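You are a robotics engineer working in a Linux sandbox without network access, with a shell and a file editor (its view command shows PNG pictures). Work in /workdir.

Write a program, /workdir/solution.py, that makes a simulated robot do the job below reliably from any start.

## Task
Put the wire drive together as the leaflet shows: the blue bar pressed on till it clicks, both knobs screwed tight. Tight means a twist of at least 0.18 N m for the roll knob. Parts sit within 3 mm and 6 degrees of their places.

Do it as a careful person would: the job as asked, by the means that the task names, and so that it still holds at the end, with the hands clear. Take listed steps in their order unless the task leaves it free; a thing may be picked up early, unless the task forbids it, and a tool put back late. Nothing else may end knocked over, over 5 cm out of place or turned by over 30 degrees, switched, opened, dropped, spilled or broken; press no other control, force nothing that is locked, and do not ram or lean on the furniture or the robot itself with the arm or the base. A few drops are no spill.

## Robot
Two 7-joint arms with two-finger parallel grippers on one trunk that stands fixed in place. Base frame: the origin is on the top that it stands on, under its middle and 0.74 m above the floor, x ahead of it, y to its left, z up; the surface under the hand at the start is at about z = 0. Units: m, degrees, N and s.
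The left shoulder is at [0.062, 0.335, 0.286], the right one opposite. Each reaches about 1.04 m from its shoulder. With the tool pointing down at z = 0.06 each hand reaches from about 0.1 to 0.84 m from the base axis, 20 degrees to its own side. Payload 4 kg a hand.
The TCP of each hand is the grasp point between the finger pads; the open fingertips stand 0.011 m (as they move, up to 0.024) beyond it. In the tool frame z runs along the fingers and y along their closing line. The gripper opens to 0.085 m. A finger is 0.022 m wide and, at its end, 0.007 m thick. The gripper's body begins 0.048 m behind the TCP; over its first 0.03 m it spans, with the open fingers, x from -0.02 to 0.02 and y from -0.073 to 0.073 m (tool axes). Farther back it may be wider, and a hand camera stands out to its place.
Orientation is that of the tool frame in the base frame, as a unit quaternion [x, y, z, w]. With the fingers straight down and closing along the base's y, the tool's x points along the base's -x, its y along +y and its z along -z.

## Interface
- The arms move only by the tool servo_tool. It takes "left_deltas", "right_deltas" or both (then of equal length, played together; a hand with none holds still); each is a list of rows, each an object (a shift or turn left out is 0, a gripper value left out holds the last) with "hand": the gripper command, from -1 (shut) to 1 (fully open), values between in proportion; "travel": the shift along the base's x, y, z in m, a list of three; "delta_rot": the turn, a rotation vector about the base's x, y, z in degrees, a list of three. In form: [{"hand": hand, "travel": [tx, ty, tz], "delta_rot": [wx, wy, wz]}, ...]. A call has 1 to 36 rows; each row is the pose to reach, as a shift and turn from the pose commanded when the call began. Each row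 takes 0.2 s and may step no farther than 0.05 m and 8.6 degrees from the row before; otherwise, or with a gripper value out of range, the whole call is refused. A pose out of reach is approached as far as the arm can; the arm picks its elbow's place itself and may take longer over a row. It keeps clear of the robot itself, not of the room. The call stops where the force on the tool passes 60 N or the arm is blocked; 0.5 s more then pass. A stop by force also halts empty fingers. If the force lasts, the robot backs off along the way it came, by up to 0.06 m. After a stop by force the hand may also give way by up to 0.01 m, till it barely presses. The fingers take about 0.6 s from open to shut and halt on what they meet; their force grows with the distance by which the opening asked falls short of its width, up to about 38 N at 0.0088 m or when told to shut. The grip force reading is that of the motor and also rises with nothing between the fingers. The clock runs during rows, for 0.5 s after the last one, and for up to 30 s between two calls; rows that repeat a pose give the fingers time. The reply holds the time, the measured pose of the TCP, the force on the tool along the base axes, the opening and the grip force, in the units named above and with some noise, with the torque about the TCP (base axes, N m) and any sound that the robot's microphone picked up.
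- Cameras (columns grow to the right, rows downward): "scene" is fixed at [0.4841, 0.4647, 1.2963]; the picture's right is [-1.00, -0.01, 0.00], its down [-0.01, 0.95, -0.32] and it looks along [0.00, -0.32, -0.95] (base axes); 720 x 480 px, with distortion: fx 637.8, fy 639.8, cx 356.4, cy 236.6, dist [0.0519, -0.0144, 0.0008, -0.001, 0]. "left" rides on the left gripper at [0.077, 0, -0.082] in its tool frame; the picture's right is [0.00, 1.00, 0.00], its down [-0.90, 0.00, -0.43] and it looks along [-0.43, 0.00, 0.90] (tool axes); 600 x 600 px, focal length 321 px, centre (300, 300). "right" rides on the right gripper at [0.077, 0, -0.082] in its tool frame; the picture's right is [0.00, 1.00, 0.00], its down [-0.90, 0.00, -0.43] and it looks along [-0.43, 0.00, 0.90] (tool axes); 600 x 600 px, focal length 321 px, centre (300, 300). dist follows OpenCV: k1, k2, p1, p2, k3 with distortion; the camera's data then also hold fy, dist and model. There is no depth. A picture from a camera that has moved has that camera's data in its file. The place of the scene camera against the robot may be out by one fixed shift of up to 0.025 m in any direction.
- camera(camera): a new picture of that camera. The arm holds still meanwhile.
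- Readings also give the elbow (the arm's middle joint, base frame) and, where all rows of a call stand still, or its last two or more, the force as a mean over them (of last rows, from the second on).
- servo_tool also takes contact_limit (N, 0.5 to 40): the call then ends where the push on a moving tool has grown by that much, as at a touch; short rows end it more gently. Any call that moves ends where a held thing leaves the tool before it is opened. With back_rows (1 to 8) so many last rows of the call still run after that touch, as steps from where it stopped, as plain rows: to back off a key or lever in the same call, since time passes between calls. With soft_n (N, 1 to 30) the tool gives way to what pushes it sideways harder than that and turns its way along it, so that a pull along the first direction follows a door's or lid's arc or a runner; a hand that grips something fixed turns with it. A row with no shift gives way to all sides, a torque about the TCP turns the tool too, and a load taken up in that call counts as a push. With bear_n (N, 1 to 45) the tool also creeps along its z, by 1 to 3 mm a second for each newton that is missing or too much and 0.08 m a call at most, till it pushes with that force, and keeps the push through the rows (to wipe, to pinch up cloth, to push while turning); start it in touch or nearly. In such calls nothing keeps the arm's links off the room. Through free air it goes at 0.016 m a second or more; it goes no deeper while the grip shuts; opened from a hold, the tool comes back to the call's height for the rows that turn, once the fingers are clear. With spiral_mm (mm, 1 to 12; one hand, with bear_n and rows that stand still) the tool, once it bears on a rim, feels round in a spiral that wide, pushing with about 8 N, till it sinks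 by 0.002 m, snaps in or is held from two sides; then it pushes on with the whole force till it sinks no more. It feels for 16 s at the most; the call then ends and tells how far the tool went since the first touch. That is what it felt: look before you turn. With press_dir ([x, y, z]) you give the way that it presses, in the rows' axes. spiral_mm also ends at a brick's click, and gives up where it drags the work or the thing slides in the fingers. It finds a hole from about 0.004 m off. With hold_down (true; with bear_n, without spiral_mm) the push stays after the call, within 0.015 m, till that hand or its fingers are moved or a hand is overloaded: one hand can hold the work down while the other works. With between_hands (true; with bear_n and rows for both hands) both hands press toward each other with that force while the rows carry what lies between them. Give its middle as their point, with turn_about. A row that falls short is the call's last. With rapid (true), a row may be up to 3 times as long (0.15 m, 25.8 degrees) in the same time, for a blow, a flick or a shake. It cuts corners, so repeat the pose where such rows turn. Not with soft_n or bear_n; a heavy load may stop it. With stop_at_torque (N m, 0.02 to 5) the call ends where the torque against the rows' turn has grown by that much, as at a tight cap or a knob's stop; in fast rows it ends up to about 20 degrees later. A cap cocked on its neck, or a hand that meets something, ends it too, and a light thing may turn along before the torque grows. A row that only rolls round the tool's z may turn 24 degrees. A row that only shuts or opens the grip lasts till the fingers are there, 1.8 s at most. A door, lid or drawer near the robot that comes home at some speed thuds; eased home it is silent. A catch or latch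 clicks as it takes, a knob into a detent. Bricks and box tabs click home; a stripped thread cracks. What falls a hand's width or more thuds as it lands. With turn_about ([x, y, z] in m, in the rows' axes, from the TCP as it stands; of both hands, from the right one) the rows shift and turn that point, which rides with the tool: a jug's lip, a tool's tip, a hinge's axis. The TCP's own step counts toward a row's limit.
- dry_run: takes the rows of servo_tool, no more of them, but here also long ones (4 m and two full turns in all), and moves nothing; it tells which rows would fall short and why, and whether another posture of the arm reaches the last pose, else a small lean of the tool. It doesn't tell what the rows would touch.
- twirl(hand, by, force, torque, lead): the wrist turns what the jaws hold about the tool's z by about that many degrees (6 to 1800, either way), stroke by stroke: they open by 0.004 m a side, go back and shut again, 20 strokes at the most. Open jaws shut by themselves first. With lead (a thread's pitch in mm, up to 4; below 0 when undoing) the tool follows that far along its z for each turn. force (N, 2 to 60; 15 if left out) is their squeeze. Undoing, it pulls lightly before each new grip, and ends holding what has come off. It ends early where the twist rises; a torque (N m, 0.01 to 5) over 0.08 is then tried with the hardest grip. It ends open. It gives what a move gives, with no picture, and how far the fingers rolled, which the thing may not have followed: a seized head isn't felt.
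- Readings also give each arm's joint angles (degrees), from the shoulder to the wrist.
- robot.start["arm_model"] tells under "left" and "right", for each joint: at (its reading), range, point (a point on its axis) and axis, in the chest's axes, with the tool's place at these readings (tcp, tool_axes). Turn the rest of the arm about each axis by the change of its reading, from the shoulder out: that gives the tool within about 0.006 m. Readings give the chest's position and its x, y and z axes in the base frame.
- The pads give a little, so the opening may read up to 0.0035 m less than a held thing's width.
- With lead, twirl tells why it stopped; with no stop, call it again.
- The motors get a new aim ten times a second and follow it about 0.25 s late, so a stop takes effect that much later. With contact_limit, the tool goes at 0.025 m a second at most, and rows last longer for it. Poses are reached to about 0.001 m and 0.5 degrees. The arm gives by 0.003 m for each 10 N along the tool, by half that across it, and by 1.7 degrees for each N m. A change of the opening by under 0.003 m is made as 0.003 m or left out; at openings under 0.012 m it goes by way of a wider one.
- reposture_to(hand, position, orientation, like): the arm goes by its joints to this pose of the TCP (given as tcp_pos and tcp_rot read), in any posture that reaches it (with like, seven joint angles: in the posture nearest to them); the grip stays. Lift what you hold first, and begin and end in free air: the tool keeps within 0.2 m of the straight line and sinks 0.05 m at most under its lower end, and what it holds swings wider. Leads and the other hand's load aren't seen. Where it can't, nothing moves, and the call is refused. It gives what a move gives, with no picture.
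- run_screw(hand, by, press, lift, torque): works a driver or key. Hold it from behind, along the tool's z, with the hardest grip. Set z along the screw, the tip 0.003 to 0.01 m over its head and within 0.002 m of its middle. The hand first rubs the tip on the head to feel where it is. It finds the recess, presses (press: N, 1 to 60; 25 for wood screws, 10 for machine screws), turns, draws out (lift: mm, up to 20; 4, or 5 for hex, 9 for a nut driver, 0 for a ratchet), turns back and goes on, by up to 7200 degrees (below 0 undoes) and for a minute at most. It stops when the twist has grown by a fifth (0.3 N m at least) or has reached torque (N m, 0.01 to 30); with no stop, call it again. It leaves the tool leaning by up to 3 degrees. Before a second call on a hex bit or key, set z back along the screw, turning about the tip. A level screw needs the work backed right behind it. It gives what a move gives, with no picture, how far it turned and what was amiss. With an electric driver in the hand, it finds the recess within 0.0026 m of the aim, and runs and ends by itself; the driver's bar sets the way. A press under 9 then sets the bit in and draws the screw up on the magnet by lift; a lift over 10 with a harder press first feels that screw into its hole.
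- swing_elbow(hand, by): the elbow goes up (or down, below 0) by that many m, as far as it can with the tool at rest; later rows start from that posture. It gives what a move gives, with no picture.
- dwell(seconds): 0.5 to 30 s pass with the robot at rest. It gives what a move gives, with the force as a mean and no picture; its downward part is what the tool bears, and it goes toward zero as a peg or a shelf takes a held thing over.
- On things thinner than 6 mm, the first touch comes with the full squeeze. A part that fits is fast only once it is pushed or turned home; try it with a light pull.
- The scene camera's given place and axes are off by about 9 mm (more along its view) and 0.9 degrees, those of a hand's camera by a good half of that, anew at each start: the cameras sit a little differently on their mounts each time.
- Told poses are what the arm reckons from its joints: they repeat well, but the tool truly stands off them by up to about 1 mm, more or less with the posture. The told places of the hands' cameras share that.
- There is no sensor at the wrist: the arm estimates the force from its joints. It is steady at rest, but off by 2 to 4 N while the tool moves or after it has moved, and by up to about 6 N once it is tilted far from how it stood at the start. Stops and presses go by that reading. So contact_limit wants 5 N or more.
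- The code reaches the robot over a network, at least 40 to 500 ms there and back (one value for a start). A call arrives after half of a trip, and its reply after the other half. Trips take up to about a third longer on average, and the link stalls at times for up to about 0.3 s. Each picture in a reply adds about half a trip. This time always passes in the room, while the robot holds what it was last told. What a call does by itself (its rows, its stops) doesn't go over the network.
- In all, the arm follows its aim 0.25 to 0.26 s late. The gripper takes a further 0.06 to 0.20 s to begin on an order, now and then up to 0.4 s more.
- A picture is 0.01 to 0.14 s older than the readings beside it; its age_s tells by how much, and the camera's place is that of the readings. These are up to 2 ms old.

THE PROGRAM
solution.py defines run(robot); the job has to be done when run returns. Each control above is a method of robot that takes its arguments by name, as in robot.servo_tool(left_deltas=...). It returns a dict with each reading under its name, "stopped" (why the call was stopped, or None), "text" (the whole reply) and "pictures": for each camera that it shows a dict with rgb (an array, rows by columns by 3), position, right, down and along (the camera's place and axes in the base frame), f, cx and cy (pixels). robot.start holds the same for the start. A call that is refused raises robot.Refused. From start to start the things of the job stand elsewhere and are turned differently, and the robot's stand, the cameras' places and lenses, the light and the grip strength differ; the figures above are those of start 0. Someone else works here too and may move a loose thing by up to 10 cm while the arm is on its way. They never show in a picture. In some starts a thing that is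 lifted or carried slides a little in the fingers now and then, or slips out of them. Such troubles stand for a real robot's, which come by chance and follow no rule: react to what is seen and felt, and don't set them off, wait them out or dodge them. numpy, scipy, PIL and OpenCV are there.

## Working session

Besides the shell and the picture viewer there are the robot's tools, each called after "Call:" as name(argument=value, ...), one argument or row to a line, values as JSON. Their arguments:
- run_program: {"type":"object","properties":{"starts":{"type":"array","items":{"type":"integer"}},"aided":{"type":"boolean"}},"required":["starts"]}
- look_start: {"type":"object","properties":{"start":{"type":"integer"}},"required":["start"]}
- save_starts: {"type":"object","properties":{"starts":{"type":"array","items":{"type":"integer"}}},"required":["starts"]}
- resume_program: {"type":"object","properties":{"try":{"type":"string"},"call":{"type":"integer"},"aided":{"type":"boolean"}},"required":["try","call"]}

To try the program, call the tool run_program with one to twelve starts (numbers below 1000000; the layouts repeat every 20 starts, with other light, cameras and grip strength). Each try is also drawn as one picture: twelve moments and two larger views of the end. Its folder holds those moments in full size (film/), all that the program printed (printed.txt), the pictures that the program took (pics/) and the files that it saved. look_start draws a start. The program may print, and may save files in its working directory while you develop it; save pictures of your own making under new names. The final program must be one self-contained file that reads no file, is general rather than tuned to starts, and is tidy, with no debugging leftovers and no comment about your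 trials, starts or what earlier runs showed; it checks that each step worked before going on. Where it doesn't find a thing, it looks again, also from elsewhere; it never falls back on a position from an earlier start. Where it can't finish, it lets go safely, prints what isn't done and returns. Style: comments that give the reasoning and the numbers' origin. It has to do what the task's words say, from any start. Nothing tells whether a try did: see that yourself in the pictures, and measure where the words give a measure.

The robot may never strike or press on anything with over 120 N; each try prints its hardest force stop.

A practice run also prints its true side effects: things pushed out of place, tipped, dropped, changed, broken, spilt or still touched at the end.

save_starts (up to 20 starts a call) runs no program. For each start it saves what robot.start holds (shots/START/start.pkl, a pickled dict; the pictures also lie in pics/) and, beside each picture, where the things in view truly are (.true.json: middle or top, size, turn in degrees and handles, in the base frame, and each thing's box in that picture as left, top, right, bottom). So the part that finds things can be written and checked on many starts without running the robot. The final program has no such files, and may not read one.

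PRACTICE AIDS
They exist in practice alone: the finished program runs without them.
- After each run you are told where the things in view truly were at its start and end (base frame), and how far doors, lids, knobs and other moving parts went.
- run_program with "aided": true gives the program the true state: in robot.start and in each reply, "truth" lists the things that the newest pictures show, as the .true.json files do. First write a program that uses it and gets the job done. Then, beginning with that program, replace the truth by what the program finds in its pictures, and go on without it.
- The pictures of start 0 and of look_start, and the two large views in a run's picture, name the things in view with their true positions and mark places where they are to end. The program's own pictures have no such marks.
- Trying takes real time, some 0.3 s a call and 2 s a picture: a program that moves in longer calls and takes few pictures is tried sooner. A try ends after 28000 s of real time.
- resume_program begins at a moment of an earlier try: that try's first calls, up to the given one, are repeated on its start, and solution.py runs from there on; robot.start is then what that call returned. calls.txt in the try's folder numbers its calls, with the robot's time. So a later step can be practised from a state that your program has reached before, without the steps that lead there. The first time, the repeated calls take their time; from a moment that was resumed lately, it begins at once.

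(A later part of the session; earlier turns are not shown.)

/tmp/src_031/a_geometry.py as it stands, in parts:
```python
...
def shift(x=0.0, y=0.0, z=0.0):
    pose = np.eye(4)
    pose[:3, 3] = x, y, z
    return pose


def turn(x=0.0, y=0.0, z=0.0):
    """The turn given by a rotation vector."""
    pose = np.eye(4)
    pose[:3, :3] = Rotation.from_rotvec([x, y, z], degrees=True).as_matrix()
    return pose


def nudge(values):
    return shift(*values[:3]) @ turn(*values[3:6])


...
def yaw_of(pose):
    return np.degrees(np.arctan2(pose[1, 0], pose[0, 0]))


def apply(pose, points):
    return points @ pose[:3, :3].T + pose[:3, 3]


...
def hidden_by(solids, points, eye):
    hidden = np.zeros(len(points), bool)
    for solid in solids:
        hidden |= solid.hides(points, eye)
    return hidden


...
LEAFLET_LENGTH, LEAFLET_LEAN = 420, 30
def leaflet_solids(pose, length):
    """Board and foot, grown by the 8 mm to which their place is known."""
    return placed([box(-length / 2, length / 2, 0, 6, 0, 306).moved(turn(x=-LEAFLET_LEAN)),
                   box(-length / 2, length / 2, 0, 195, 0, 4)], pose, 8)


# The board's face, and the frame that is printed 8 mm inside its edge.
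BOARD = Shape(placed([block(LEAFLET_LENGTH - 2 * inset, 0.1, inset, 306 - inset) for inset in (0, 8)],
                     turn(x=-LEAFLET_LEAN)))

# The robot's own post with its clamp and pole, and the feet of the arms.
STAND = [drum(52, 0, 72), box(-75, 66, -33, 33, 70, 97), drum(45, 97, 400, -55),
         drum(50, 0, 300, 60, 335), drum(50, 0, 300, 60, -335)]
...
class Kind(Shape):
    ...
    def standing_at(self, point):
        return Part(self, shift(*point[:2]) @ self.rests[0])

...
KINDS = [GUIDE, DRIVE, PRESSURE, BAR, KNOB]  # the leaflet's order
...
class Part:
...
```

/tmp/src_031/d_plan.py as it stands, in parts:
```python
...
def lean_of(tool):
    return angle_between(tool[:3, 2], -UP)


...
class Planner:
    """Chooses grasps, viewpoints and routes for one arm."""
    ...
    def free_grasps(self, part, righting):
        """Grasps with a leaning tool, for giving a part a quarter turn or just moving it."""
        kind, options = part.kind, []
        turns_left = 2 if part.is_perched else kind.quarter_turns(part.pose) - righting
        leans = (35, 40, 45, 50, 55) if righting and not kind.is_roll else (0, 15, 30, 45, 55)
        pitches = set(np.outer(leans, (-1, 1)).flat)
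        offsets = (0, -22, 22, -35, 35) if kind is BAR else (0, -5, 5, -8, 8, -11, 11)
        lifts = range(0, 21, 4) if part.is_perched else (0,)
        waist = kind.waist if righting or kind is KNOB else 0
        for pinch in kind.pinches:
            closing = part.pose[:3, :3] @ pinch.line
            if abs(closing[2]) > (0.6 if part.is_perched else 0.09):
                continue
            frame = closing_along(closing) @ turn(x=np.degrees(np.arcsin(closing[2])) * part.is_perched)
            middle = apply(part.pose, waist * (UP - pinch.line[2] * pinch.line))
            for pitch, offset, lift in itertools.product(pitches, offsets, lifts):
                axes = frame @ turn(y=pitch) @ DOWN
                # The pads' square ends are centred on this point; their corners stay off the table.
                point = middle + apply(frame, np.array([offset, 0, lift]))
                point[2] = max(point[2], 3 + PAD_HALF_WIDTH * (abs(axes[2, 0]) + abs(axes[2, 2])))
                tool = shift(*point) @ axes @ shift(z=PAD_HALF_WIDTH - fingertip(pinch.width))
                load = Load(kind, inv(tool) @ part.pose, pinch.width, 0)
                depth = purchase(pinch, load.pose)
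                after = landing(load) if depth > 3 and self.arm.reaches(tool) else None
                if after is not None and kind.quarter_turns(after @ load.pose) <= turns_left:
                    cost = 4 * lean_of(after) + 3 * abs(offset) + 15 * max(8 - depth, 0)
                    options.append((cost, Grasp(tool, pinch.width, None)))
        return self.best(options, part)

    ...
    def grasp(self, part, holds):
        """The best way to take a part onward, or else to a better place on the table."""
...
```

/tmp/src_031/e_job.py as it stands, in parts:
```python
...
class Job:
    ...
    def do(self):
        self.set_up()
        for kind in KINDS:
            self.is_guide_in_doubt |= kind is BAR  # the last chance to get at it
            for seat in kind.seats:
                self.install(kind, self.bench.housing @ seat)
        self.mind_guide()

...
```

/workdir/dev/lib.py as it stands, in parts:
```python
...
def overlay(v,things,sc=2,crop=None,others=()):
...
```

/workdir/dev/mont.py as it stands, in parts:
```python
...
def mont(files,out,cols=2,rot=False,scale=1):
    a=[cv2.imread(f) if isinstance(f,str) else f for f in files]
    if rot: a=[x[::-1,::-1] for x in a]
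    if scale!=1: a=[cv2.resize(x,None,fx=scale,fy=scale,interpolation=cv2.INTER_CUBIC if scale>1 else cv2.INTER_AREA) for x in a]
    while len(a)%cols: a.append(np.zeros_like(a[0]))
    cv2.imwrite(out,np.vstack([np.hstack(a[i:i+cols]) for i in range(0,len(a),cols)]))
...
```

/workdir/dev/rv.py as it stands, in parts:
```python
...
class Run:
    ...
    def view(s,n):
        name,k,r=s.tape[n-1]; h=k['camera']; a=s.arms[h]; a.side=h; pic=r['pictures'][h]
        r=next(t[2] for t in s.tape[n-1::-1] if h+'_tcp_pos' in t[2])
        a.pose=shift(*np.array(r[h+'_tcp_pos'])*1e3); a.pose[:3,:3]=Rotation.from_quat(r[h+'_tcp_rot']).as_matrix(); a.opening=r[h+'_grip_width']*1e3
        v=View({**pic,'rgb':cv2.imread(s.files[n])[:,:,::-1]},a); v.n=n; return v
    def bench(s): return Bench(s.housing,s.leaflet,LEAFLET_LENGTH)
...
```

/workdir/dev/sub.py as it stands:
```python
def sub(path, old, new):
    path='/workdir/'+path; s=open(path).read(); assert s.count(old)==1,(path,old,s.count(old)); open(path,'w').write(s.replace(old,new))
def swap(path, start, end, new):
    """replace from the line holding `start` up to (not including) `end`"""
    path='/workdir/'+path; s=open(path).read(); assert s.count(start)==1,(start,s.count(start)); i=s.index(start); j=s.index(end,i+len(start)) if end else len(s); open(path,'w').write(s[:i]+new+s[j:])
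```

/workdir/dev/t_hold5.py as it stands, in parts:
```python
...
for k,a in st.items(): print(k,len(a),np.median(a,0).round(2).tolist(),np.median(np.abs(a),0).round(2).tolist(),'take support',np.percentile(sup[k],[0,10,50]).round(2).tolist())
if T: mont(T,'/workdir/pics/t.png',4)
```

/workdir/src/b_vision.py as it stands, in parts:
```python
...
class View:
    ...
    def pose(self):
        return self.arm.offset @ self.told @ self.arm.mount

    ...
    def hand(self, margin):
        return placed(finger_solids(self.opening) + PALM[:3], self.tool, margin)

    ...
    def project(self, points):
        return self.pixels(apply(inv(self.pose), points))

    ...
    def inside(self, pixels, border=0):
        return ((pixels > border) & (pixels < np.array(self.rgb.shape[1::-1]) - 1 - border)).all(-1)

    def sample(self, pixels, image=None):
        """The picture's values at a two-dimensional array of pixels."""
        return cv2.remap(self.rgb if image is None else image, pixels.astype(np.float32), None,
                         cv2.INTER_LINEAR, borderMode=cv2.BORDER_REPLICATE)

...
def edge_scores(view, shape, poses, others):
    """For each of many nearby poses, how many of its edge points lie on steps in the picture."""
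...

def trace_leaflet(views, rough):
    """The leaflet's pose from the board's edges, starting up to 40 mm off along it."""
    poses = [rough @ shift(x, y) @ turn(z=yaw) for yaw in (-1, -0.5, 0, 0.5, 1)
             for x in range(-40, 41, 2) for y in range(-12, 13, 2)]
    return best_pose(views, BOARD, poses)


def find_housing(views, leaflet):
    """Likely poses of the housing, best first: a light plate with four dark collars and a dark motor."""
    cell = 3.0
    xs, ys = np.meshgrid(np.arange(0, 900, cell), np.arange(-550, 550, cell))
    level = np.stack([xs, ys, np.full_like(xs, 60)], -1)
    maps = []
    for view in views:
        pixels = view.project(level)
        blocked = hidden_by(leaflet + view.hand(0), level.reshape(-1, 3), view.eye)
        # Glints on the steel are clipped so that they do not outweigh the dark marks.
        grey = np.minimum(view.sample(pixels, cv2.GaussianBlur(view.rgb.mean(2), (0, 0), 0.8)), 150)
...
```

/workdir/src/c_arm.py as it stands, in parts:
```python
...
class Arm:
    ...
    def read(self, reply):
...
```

```bash
cd /workdir; cat > dev/t_leaf.py <<'EOF'
exec(open('/workdir/dev/rv.py').read())
def truth(start):
    for t in json.load(open(f'/workdir/shots/{start%20}/pics/000_scene.true.json'))['things']:
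        if t['name']=='leaflet': return shift(*np.array(t['centre'][:2])*1e3)@turn(z=t['yaw'])@shift(y=-90),t['size']
if __name__=='__main__':
  for d in sorted(sum((glob.glob(f'/workdir/runs/{p}_*') for p in sys.argv[1].split(',')),[])):
    s,tape,trace,*rest=pickle.load(open(d+'/log.pkl','rb')); T,size=truth(int(d.split('start')[1]))
    g=lambda key:[nudge(np.array(re.findall(r'-?\d+\.?\d*',l.split('P[')[1].split(']')[0]),float)) for l in trace if key in l and 'P[' in l][-1]
    a,b=inv(T)@g('find_leaflet->'),inv(T)@g('trace_leaflet->')
    print(d[-3:],'rough',a[:2,3],round(yaw_of(a),1),[l for l in trace if 'find_leaflet->' in l][-1].split(',')[-1][:7],'traced',b[:2,3],round(yaw_of(b),1))
EOF
python3 dev/t_leaf.py 026,030,031
```

```text
308 rough [-0.8 -9.2] 1.0  475.23 traced [-6.9 -3.3] 0.5
309 rough [ 3.1 -1.6] 1.0  479.30 traced [-0.9 -1.6] -0.0
310 rough [ 3.2 -9.9] -1.0  473.46 traced [-0.7 -1.9] 0.0
311 rough [17.2 -8.1] 0.0  497.32 traced [-0.8 -2.1] 0.5
312 rough [-15.7 -11.3] 0.0  480.83 traced [-1.7 -1.3] 0.0
313 rough [  2.4 -10.2] 0.0  471.47 traced [-3.7 -4.2] 0.5
314 rough [  3.8 -14.4] 0.0  449.61 traced [-6.2 -2.4] 1.0
315 rough [  2.1 -17.9] -1.0  470.89 traced [ 4.3 -5.9] -0.0
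316 rough [ -3.2 -10.6] -1.0  471.56 traced [ 1.  -2.7] -0.5
317 rough [-1.5 -8.9] 1.0  471.29 traced [-7.7 -2.9] 0.5
318 rough [  0.1 -13.5] -0.0  485.77 traced [ 0.1 -3.5] -0.5
319 rough [-7.5 -7. ] -1.0  488.77 traced [-1.4 -5. ] -1.0
500 rough [ -3.6 -10. ] -1.0  478.54 traced [-35.5  -1.5] -0.0
501 rough [ 25.9 -10.2] -1.0  487.86 traced [ 0.  -1.7] -0.0
502 rough [-15.7  -9.2] 1.0  480.78 traced [-5.9 -1.1] 1.0
503 rough [ -3.  -12.6] 1.0  480.23 traced [-1.3 -0.7] 0.5
504 rough [ 4.6 -9.3] 1.0  468.02 traced [-7.5 -3.4] -0.0
505 rough [ 0.2 -9.5] 1.0  487.94 traced [-8.  -3.7] 0.0
506 rough [-1.3 -8.1] 1.0  465.81 traced [-3.4 -4.2] -0.0
507 rough [  4.6 -10.8] 1.0  492.59 traced [0.5 1.1] 0.5
508 rough [-0.7 -6.6] -0.0  474.29 traced [-2.7 -4.6] 1.0
509 rough [ -8.5 -11. ] 1.0  482.47 traced [ 1.4 -2.8] -0.0
510 rough [-4.2 -9.3] -1.0  475.19 traced [-2.1 -1.4] 0.0
511 rough [-6.8 -7.2] 1.0  487.52 traced [-0.9 -3.2] 1.0
600 rough [  6.  -10.3] -1.0  480.71 traced [-13.9  -2. ] -0.5
601 rough [  7.5 -10.8] -1.0  491.81 traced [-2.3 -2.6] -0.0
602 rough [-6.  -9.1] -1.0  471.35 traced [-1.8 -3.1] 0.0
604 rough [-0.  -2.6] -1.0  478.71 traced [-10.   -4.4] -0.0
605 rough [  5.6 -15.9] 1.0  486.96 traced [ 1.4 -6. ] 0.5
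607 rough [ 0.1 -3.5] 0.0  474.63 traced [-1.9 -3.6] -0.5
612 rough [-7.3 -3.5] -1.0  462.78 traced [-39.3  -3. ] 0.0
613 rough [  5.4 -15.3] 0.0  483.89 traced [-6.6 -3.3] 0.5
615 rough [ 1.  -9.6] -0.0  477.23 traced [-1.  -3.7] 0.5
616 rough [ 1.9 -9.7] -0.0  487.95 traced [-2.1 -3.8] -0.0
618 rough [ -1.6 -15.6] -0.0  478.32 traced [-1.5 -5.6] -0.0
619 rough [-7.1 -7.3] -0.0  484.45 traced [-3.  -1.3] 0.5
```

```bash
cd /workdir; cat > dev/t_leaf2.py <<'EOF'
__name__='x'; exec(open('/workdir/dev/t_leaf.py').read())
def data(name):
    r=Run(name); T,_=truth(int(r.dir.split('start')[1]))
    V=[r.view(n) for n in sorted(r.files) if n<=max(r.close) and r.tape[n-1][1]['camera']==r.side]
    rough=[nudge(np.array(re.findall(r'-?\d+\.?\d*',l.split('P[')[1].split(']')[0]),float)) for l in r.trace if 'find_leaflet->' in l and 'P[' in l][-1]
    return r,T,V,rough
if len(sys.argv)>1 and sys.argv[0].endswith('t_leaf2.py'):
    r,T,V,rough=data(sys.argv[1]); ims=[]
    xs=list(range(-50,51,4))
    for v in V:
        print(v.n,np.round(edge_scores(v,BOARD,[r.leaflet@shift((inv(r.leaflet)@T)[0,3]+x) for x in xs],[])).astype(int))
        ims.append(overlay(v,[(BOARD,r.leaflet,(0,0,255)),(BOARD,r.leaflet@shift((inv(r.leaflet)@T)[0,3]))],1))
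    mont([cv2.resize(i,(440,440)) for i in ims],'/workdir/pics/t.png',3)
EOF
python3 dev/t_leaf2.py 031_start612
```

```text
8 [12 11 13 12 12 12 11 11 11 12 11 13 15 12 11 11 12 13 12 11 12 12 12 11 12 12]
10 [19 19 20 21 20 19 19 19 19 19 19 24 23 21 22 21 22 22 19 19 20 21 21 20 20 19]
12 [23 22 22 23 24 23 22 23 23 23 24 23 24 22 23 22 22 22 20 21 22 21 21 21 20 21]
22 [12 13 13 12 13 13 12 12 12 12 12 15 12 13 13 12 13 12 11 11 12 12 12 11 10 11]
25 [3 3 4 4 4 4 4 5 4 5 5 5 5 5 5 5 5 5 4 4 4 4 4 3 3 3]
28 [16 17 17 17 17 18 17 17 17 18 18 18 18 18 18 18 18 18 18 18 18 18 18 17 17 17]
31 [ 8  9  9  9  9 10  9 10 10 10 10 11 11 11 10 11 11 12 11 10 12 11 11 10 11 10]
35 [11 11 11 11 11 10 10 10 10 10 10  9  9  9  9  8  9  9  8  8  8  8  7  7  7  7]
38 [19 19 20 19 22 23 20 20 20 22 21 21 21 20 20 19 19 19 19 19 19 19 18 18 18 18]
```

View /workdir/pics/t.png

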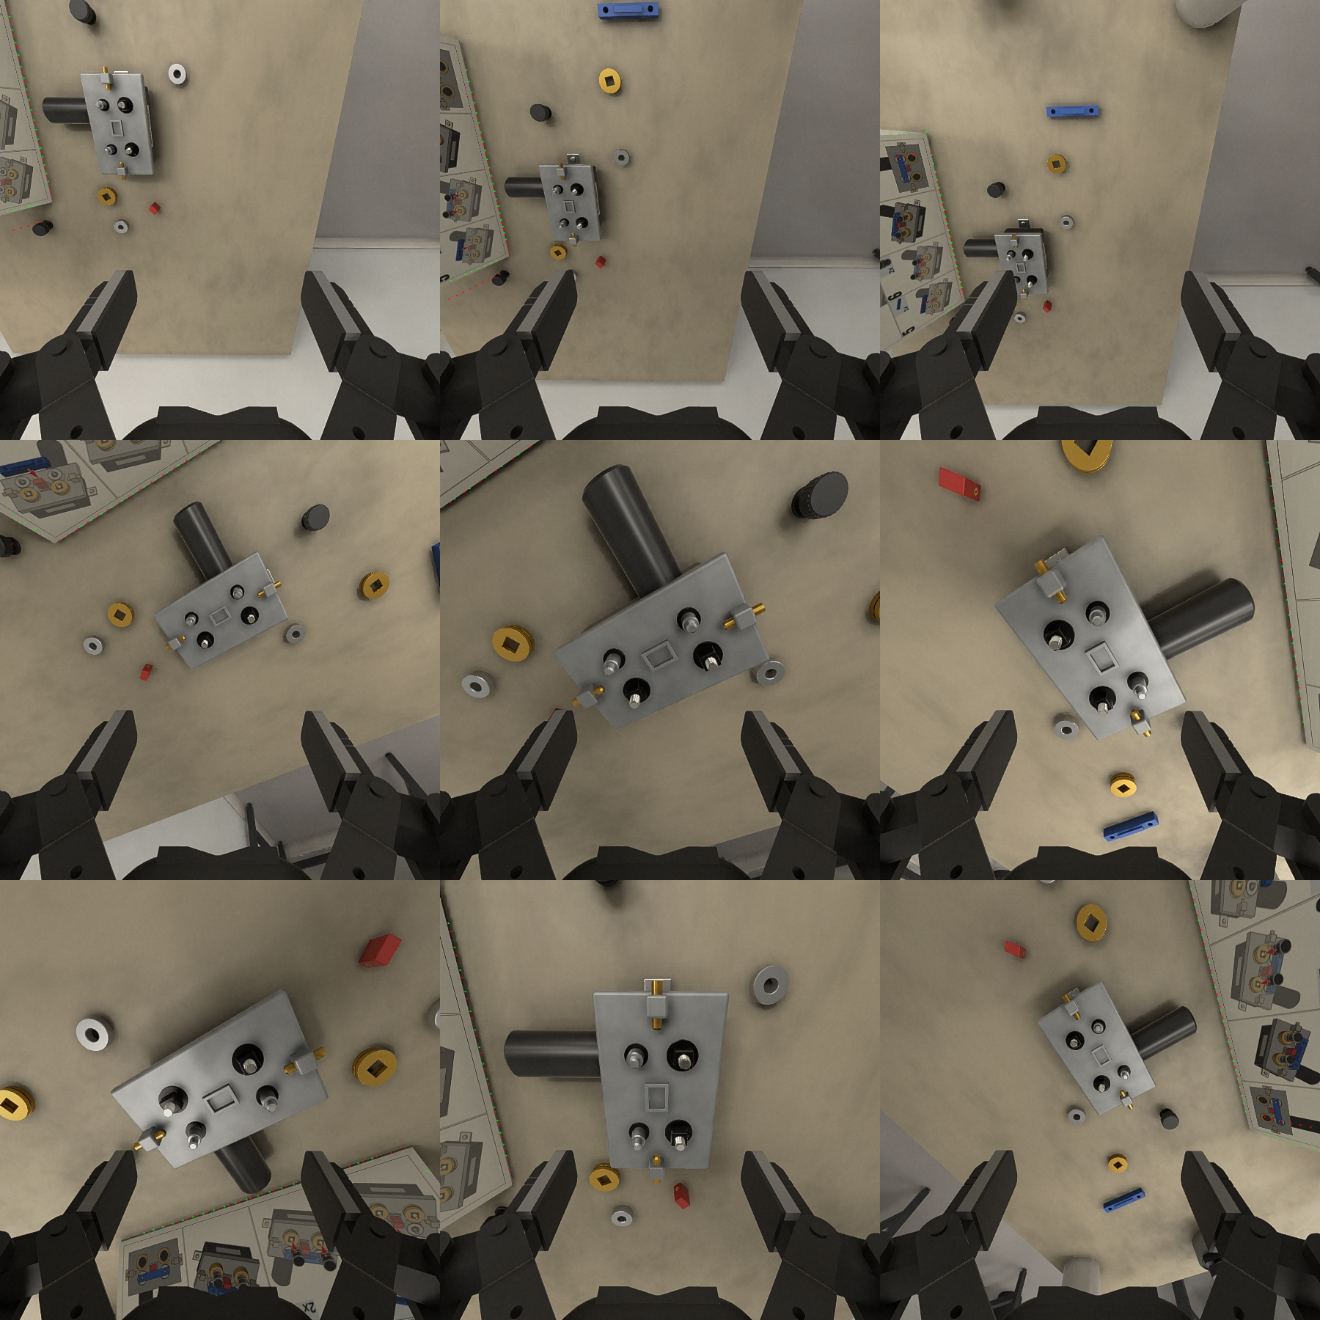

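```bash
cd /workdir; cat > /tmp/t.py <<'EOF'
import sys; sys.argv=['x']
exec(open('/workdir/dev/t_leaf2.py').read())
ims=[]
for name in ('031_start612','031_start604','031_start619'):
    r,T,V,rough=data(name); P=r.leaflet@shift((inv(r.leaflet)@T)[0,3])@turn(x=-30)
    xs,zs=np.meshgrid(np.arange(-250,250,.8),np.arange(310,-5,-.8)); pts=apply(P,np.stack([xs,0*xs,zs],-1))
    best=sorted(V,key=lambda v:-v.inside(v.project(pts)).mean())[:2]
    for v in best:
        px=v.project(pts); im=(v.sample(px)*v.inside(px)[...,None])[:,:,::-1].astype(np.uint8).copy()
        for x in (-210,-101,0,101,210): u=int((x+250)/.8); cv2.line(im,(u,0),(u,10),(0,0,255)); cv2.line(im,(u,385),(u,393),(0,0,255))
        ims.append(im)
mont(ims,'/workdir/pics/t.png',2)
EOF
python3 /tmp/t.py
```

```text
(no output)
```

View /workdir/pics/t.png

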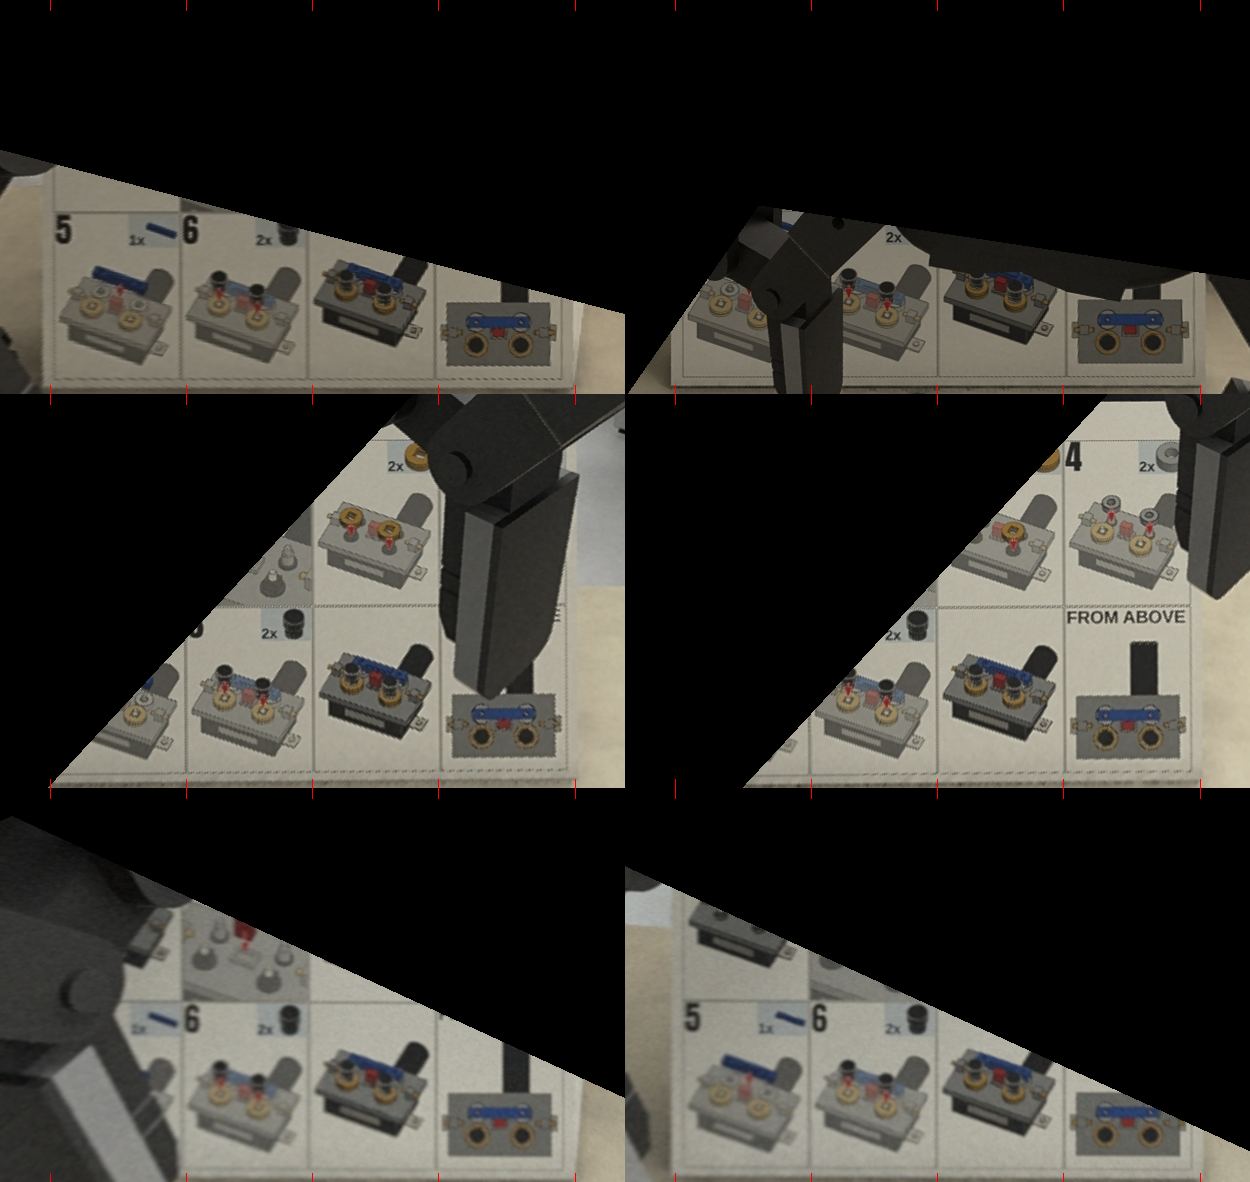

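```bash
cd /workdir; cat > /tmp/ed.py <<'EOF'
exec(open('/workdir/dev/sub.py').read())
swap('src/a_geometry.py', "# The board's face, and the frame", "\n# The robot's own post", '''# Points on the lines that rule the print into two rows of four panels.
RULES = apply(turn(x=-LEAFLET_LEAN), np.array([(x, 0, z) for x in np.linspace(-203, 203, 5) for z in range(10, 270, 5)]
                                              + [(x, 0, z) for x in range(-200, 201, 10) for z in (7, 139, 272)]))
''')
swap('src/b_vision.py', "def trace_leaflet(views, rough):", "\n\ndef find_housing", '''def trace_leaflet(views, rough):
    """The leaflet's pose, starting up to 40 mm off along it.

    The board's own edges may hardly show against the table, but its thin dark rules always do.
    """
    poses = np.array([rough @ shift(x, y) @ turn(z=yaw) for yaw in np.arange(-1.5, 1.6, 0.5)
                      for x in range(-40, 41, 2) for y in range(-10, 21, 2)])
    points, scores = np.array([apply(pose, RULES) for pose in poses]), 0
    for view in views:
        dents = cv2.morphologyEx(np.log(view.rgb.mean(2) + 20), cv2.MORPH_BLACKHAT, np.ones((5, 5)))
        dents = cv2.GaussianBlur(np.minimum(dents, 0.1), (0, 0), 1.0)
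        middle = points[len(poses) // 2]
        shown = view.inside(view.project(middle), 10) & ~hidden_by(view.hand(3), middle, view.eye)
        if shown.any():
            scores += view.sample(view.project(points[:, shown]), dents).sum(1)
    return poses[np.argmax(scores)]
''')
EOF
python3 /tmp/ed.py; cat > /tmp/t.py <<'EOF'
import sys; sys.argv=['x']
exec(open('/workdir/dev/t_leaf2.py').read())
E=[]
for d in sorted(glob.glob('/workdir/runs/03[01]_*')+glob.glob('/workdir/runs/026_*')):
    r,T,V,rough=data(d); t=time.time(); b=inv(T)@trace_leaflet(V,rough); E.append((*b[:2,3],yaw_of(b))); print(d[-3:],np.array(E[-1]),end=' | ')
print(time.time()-t); E=np.array(E); print(E.mean(0),E.std(0),np.abs(E-E.mean(0)).max(0))
EOF
python3 /tmp/t.py; grep -n "BOARD" src/*.py
```

```text
308 [ -2.8 -11.2   0.5] | 309 [  1.3 -11.6  -0. ] | 310 [  1.2 -11.9  -0.5] | 311 [  1.2 -10.1   0. ] | 312 [  2.3 -11.3  -0.5] | 313 [ -1.6 -12.2   0. ] | 314 [ -0.2 -14.4   0.5] | 315 [  4.2 -11.9  -0. ] | 316 [  2.8 -12.7  -0.5] | 317 [ -3.5 -12.9   0. ] | 318 [  2.1 -13.5  -1. ] | 319 [  4.4 -13.2  -1. ] | 500 [  0.3 -12.1  -0.5] | 501 [  1.9 -11.8  -0.5] | 502 [ -1.6 -11.    0.5] | 503 [  3.  -12.5   0.5] | 504 [  0.7 -11.4   0.5] | 505 [  0.2 -13.5   0.5] | 506 [  2.8 -14.   -0. ] | 507 [  2.6 -10.9  -0.5] | 508 [  1.3 -12.6   0.5] | 509 [  5.6 -12.7  -0.5] | 510 [  1.7 -11.4  -0.5] | 511 [  3.3 -13.    0.5] | 600 [  5.9 -12.3  -0.5] | 601 [  1.5 -10.7  -1. ] | 602 [  4.  -13.2   0.5] | 604 [  1.8 -12.6   0.5] | 605 [  1.5 -11.9  -0.5] | 607 [  4.1 -13.5   0. ] | 612 [ -1.4 -11.6  -0.5] | 613 [ -2.6 -13.3   0. ] | 615 [  1.  -11.6  -0.5] | 616 [ -0.1 -11.7  -0.5] | 618 [  0.4 -11.6  -0.5] | 619 [  0.9 -11.3  -0. ] | 0.3118898868560791
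[  1.4 -12.2  -0.1] [2.2 1.  0.5] [4.9 2.2 0.9]
```

```bash
cd /workdir; cat > /tmp/t.py <<'EOF'
import sys; sys.argv=['x']
exec(open('/workdir/dev/t_leaf2.py').read())
from scipy.optimize import minimize
ims=[]; prof=0; profx=0; Z=np.arange(-20,320,1.); X=np.arange(-230,230,1.)
for d in sorted(glob.glob('/workdir/runs/031_*')):
    r,T,V,rough=data(d); P=trace_leaflet(V,rough)
    D=[cv2.GaussianBlur(np.minimum(cv2.morphologyEx(np.log(v.rgb.mean(2)+20),cv2.MORPH_BLACKHAT,np.ones((5,5))),.1),(0,0),1.) for v in V]
    def pts(p): return apply(P@shift(p[0],p[1])@turn(z=p[2])@turn(x=-30-p[3]),np.array([(x,0,z) for x in np.linspace(-203-p[4],203+p[4],5) for z in range(10,270,3)],float))
    S=[v.inside(v.project(pts(np.zeros(5))),10)&~hidden_by(v.hand(3),pts(np.zeros(5)),v.eye) for v in V]
    f=lambda p:-sum(v.sample(v.project(pts(p)[s])[None],dd).sum() for v,dd,s in zip(V,D,S) if s.any())
    p=min((minimize(f,np.array([0,y,0,0,0.]),method='Nelder-Mead',options=dict(initial_simplex=np.array([0,y,0,0,0.])+np.vstack([np.zeros(5),np.diag([1,2,.3,1,1])]))) for y in (0,5,10)),key=lambda q:q.fun).x
    print(d[-3:],p,(inv(T)@P@shift(p[0],p[1]))[:2,3])
    Q=P@shift(p[0],p[1])@turn(z=p[2])@turn(x=-30-p[3]); xs,zs=np.meshgrid(X,Z); G=apply(Q,np.stack([xs,0*xs,zs],-1))
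    for v,dd in zip(V,D):
        px=v.project(G); ok=v.inside(px,5); m=v.sample(px,dd)*ok; prof=prof+m[:,30:-30].sum(1); profx=profx+m[30:-50].sum(0)
from scipy.signal import find_peaks
i=find_peaks(prof,prominence=prof.max()*.03)[0]; print([(Z[k],int(prof[k])) for k in i])
i=find_peaks(profx,prominence=profx.max()*.15)[0]; print([(X[k],int(profx[k])) for k in i])
EOF
python3 /tmp/t.py; python3 -c "
import json
print([t for t in json.load(open('/workdir/shots/12/pics/000_scene.true.json'))['things'] if t['name']=='leaflet'])"
```

```text
600 [-4.6  8.3 -0.7  0.1 -0.7] [ 1.4 -4. ]
601 [-1.8  5.4  0.4 -0.4 -1. ] [-0.3 -5.2]
602 [-2.2  4.7 -0.2  0.2 -1.6] [ 1.7 -8.6]
604 [-0.7  3.9  0.  -0.4 -1.7] [ 1.1 -8.7]
605 [ 0.5 -0.4 -0.5 -0.2 -3.6] [  2.1 -12.3]
607 [-3.   7.  -0.5 -0.7 -0.8] [ 1.1 -6.5]
612 [ 0.1  3.6  0.3 -0.4 -1.6] [-1.3 -8.1]
613 [ 0.3  3.7  0.3 -1.4 -2.8] [-2.4 -9.7]
615 [-0.1  5.4  0.5 -0.9 -1. ] [ 0.9 -6.2]
616 [ 0.   3.   0.1 -0.1 -1.5] [-0.1 -8.8]
618 [-1.   5.6 -0.1 -2.  -1.5] [-0.5 -6. ]
619 [-1.4  3.9 -0.3 -0.5 -1.4] [-0.5 -7.4]
[(np.float64(3.0), 1972), (np.float64(12.0), 1053), (np.float64(53.0), 865), (np.float64(144.0), 242)]
[(np.float64(-213.0), 191), (np.float64(-201.0), 253), (np.float64(-119.0), 232), (np.float64(-101.0), 433), (np.float64(-18.0), 267), (np.float64(0.0), 491), (np.float64(57.0), 209), (np.float64(101.0), 416), (np.float64(171.0), 204), (np.float64(201.0), 215)]
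[{'name': 'leaflet', 'centre': [0.465, -0.267, 0.133], 'size': [0.42, 0.193, 0.265], 'yaw': 176.0, 'tilt': 0, 'foot_top_z': [0.0, 0.265], 'box': [227, 21, 448, 174]}]
```

```bash
cd /workdir; sed -i 's/np.linspace(-203, 203, 5) for z in range(10, 270, 5)/np.linspace(-201, 201, 5) for z in range(15, 275, 5)/; s/for z in (7, 139, 272)/for z in (12, 144, 276)/' src/a_geometry.py; sed -i 's/for y in range(-10, 21, 2)\]/for y in range(-12, 17, 2)]/' src/b_vision.py; sed -i 's/shift(y=-90)/shift(y=-96.5)/' dev/t_leaf.py; cat > /tmp/t.py <<'EOF'
import sys; sys.argv=['x']
exec(open('/workdir/dev/t_leaf2.py').read())
E=[];F=[]
for d in sorted(glob.glob('/workdir/runs/03[01]_*')+glob.glob('/workdir/runs/02[3-9]_*')):
    try: r,T,V,rough=data(d)
    except Exception as e: continue
    b=inv(T)@trace_leaflet(V,rough); E.append((*b[:2,3],yaw_of(b))); b=inv(T)@rough; F.append((*b[:2,3],yaw_of(b)))
for E in (E,F): E=np.array(E); print(len(E),E.mean(0),E.std(0),E.min(0),E.max(0))
EOF
python3 /tmp/t.py
```

```text
54 [ 0.5 -4.   0. ] [2.3 3.8 0.5] [ -4.6 -15.4  -1. ] [7.7 0.2 1. ]
54 [ 0.6 -3.6  0. ] [8.2 3.8 0.8] [-15.7 -11.4  -1. ] [25.9  5.9  2. ]
```

```bash
cd /workdir; cat > /tmp/t.py <<'EOF'
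import sys; sys.argv=['x']
exec(open('/workdir/dev/t_leaf2.py').read())
E={}
for d in sorted(glob.glob('/workdir/runs/03[01]_*')+glob.glob('/workdir/runs/02[3-9]_*')):
    try: r,T,V,rough=data(d)
    except Exception as e: continue
    for zs in ((3,12,144,276),(3,144,276),(144,276)):
        RULES=apply(turn(x=-30), np.array([(x,0,z) for x in np.linspace(-201,201,5) for z in range(15,275,5)]+[(x,0,z) for x in range(-200,201,10) for z in zs]))
        b=inv(T)@trace_leaflet(V,rough); E.setdefault(zs,[]).append((*b[:2,3],yaw_of(b)))
for k,E in E.items(): E=np.array(E); print(k,len(E),E.mean(0),E.std(0),E.min(0),E.max(0))
EOF
python3 /tmp/t.py
```

```text
(3, 12, 144, 276) 54 [-0.  -1.9  0.1] [1.8 1.  0.5] [-4.4 -4.2 -1. ] [3.5 0.4 1. ]
(3, 144, 276) 54 [ 0.1 -2.   0.1] [1.8 1.1 0.5] [-4.4 -4.2 -1. ] [3.5 0.4 1. ]
(144, 276) 54 [ 0.1 -2.7  0.1] [1.8 1.2 0.5] [-4.5 -4.8 -1. ] [3.5 0.2 1. ]
```

```bash
cd /workdir; cat > /tmp/ed.py <<'EOF'
exec(open('/workdir/dev/sub.py').read())
swap('src/a_geometry.py', "# Points on the lines that rule", "\n# The robot's own post", '''# Points on the lines that rule the print into two rows of four panels, and on the shadow at its foot.
RULES = apply(turn(x=-LEAFLET_LEAN), np.array(
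    [(x, 0, z) for x in np.linspace(-201, 201, 5) for z in range(15, 275, 5)]
    + [(x, 0, z) for x in range(-200, 201, 10) for z in (3, 12, 144, 276)]))
''')
sub('src/a_geometry.py', "grown by the 8 mm to which", "grown by the 5 mm to which")
sub('src/a_geometry.py', "0, 195, 0, 4)], pose, 8)", "0, 195, 0, 4)], pose, 5)")
sub('src/d_plan.py', "(0, 15, 30, 45, 55)", "(0, 15, 30, 38, 45, 55)")
EOF
python3 /tmp/ed.py; cat > /tmp/t.py <<'EOF'
import sys; sys.argv=['x']
exec(open('/workdir/dev/t_leaf2.py').read())
# every true start place of every layout: is there a grasp with the new leaflet model?
done=set()
for d in sorted(glob.glob('/workdir/runs/03[01]_*')+glob.glob('/workdir/runs/026_*'))[::-1]:
    lay=int(d.split('start')[1])%20
    if lay in done: continue
    done.add(lay); r,T,V,rough=data(d); r.leaflet=trace_leaflet(V,rough)
    class Rb: start=next(t[2] for t in r.tape[r.close[0]:] if 'left_tcp_pos' in t[2])
    arm=Arm(Rb,r.side); b=r.bench(); pl=Planner(arm,b); K={k.name:k for k in KINDS}; th={}
    for c in ('scene','left','right'):
        for t in json.load(open(f'/workdir/shots/{lay}/pics/000_{c}.true.json'))['things']:
            if t['name'] in K: th[tuple(t['centre'])]=t
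    for t in th.values():
        p=K[t['name']].standing_at(np.array(t['centre'])*1e3); p.pose=p.pose@turn(z=t['yaw']); b.loose.append(p); b.proven.append(p.pose[:2,3])
    out=[]
    for kind in KINDS:
        for seat in kind.seats:
            holds=pl.holds(kind,r.housing@seat); p=[q for q in b.loose if q.kind is kind]
            if p:
                g=pl.grasp(p[0],holds); b.loose.remove(p[0]); out.append(kind.name[0]+('NONE' if g is None else '' if g.home is not None else f'{lean_of(g.tool):.0f}')+('n' if g and g.gap<10 else ''))
            b.fitted.append(Part(kind,r.housing@seat))
    print(lay,*out,flush=True)
EOF
time python3 /tmp/t.py
```

```text
19 w d15 d p p k r r
18 w15 d15 d p15 p k r15 r
16 wn d d p30 p k r15 r
15 w15 d15 d p15 p k r15 rn
13 w15 d d p p k r r
12 w d15 d p15 p k15 r45 r
7 w d d p p k r15 r
5 w d d p15 p15 k30 r15 r
4 w d d p p15 k r r
2 w d d p p k r r
1 w30 d15 d p p k r0 r
0 w15 d d15 p p k r15 r
11 w d15 d p15 pn k r15 r
10 w d15 d p p k r15 r15
9 w d d p p k r38 r
8 w15 d d p15 p15 k r r
6 w0 d d p p k r r
3 w d15 d p p k r r
17 w d d p p k r15 r
14 w15 d d p p k r r
real	2m10.649s
user	2m9.009s
sys	0m1.287s
```

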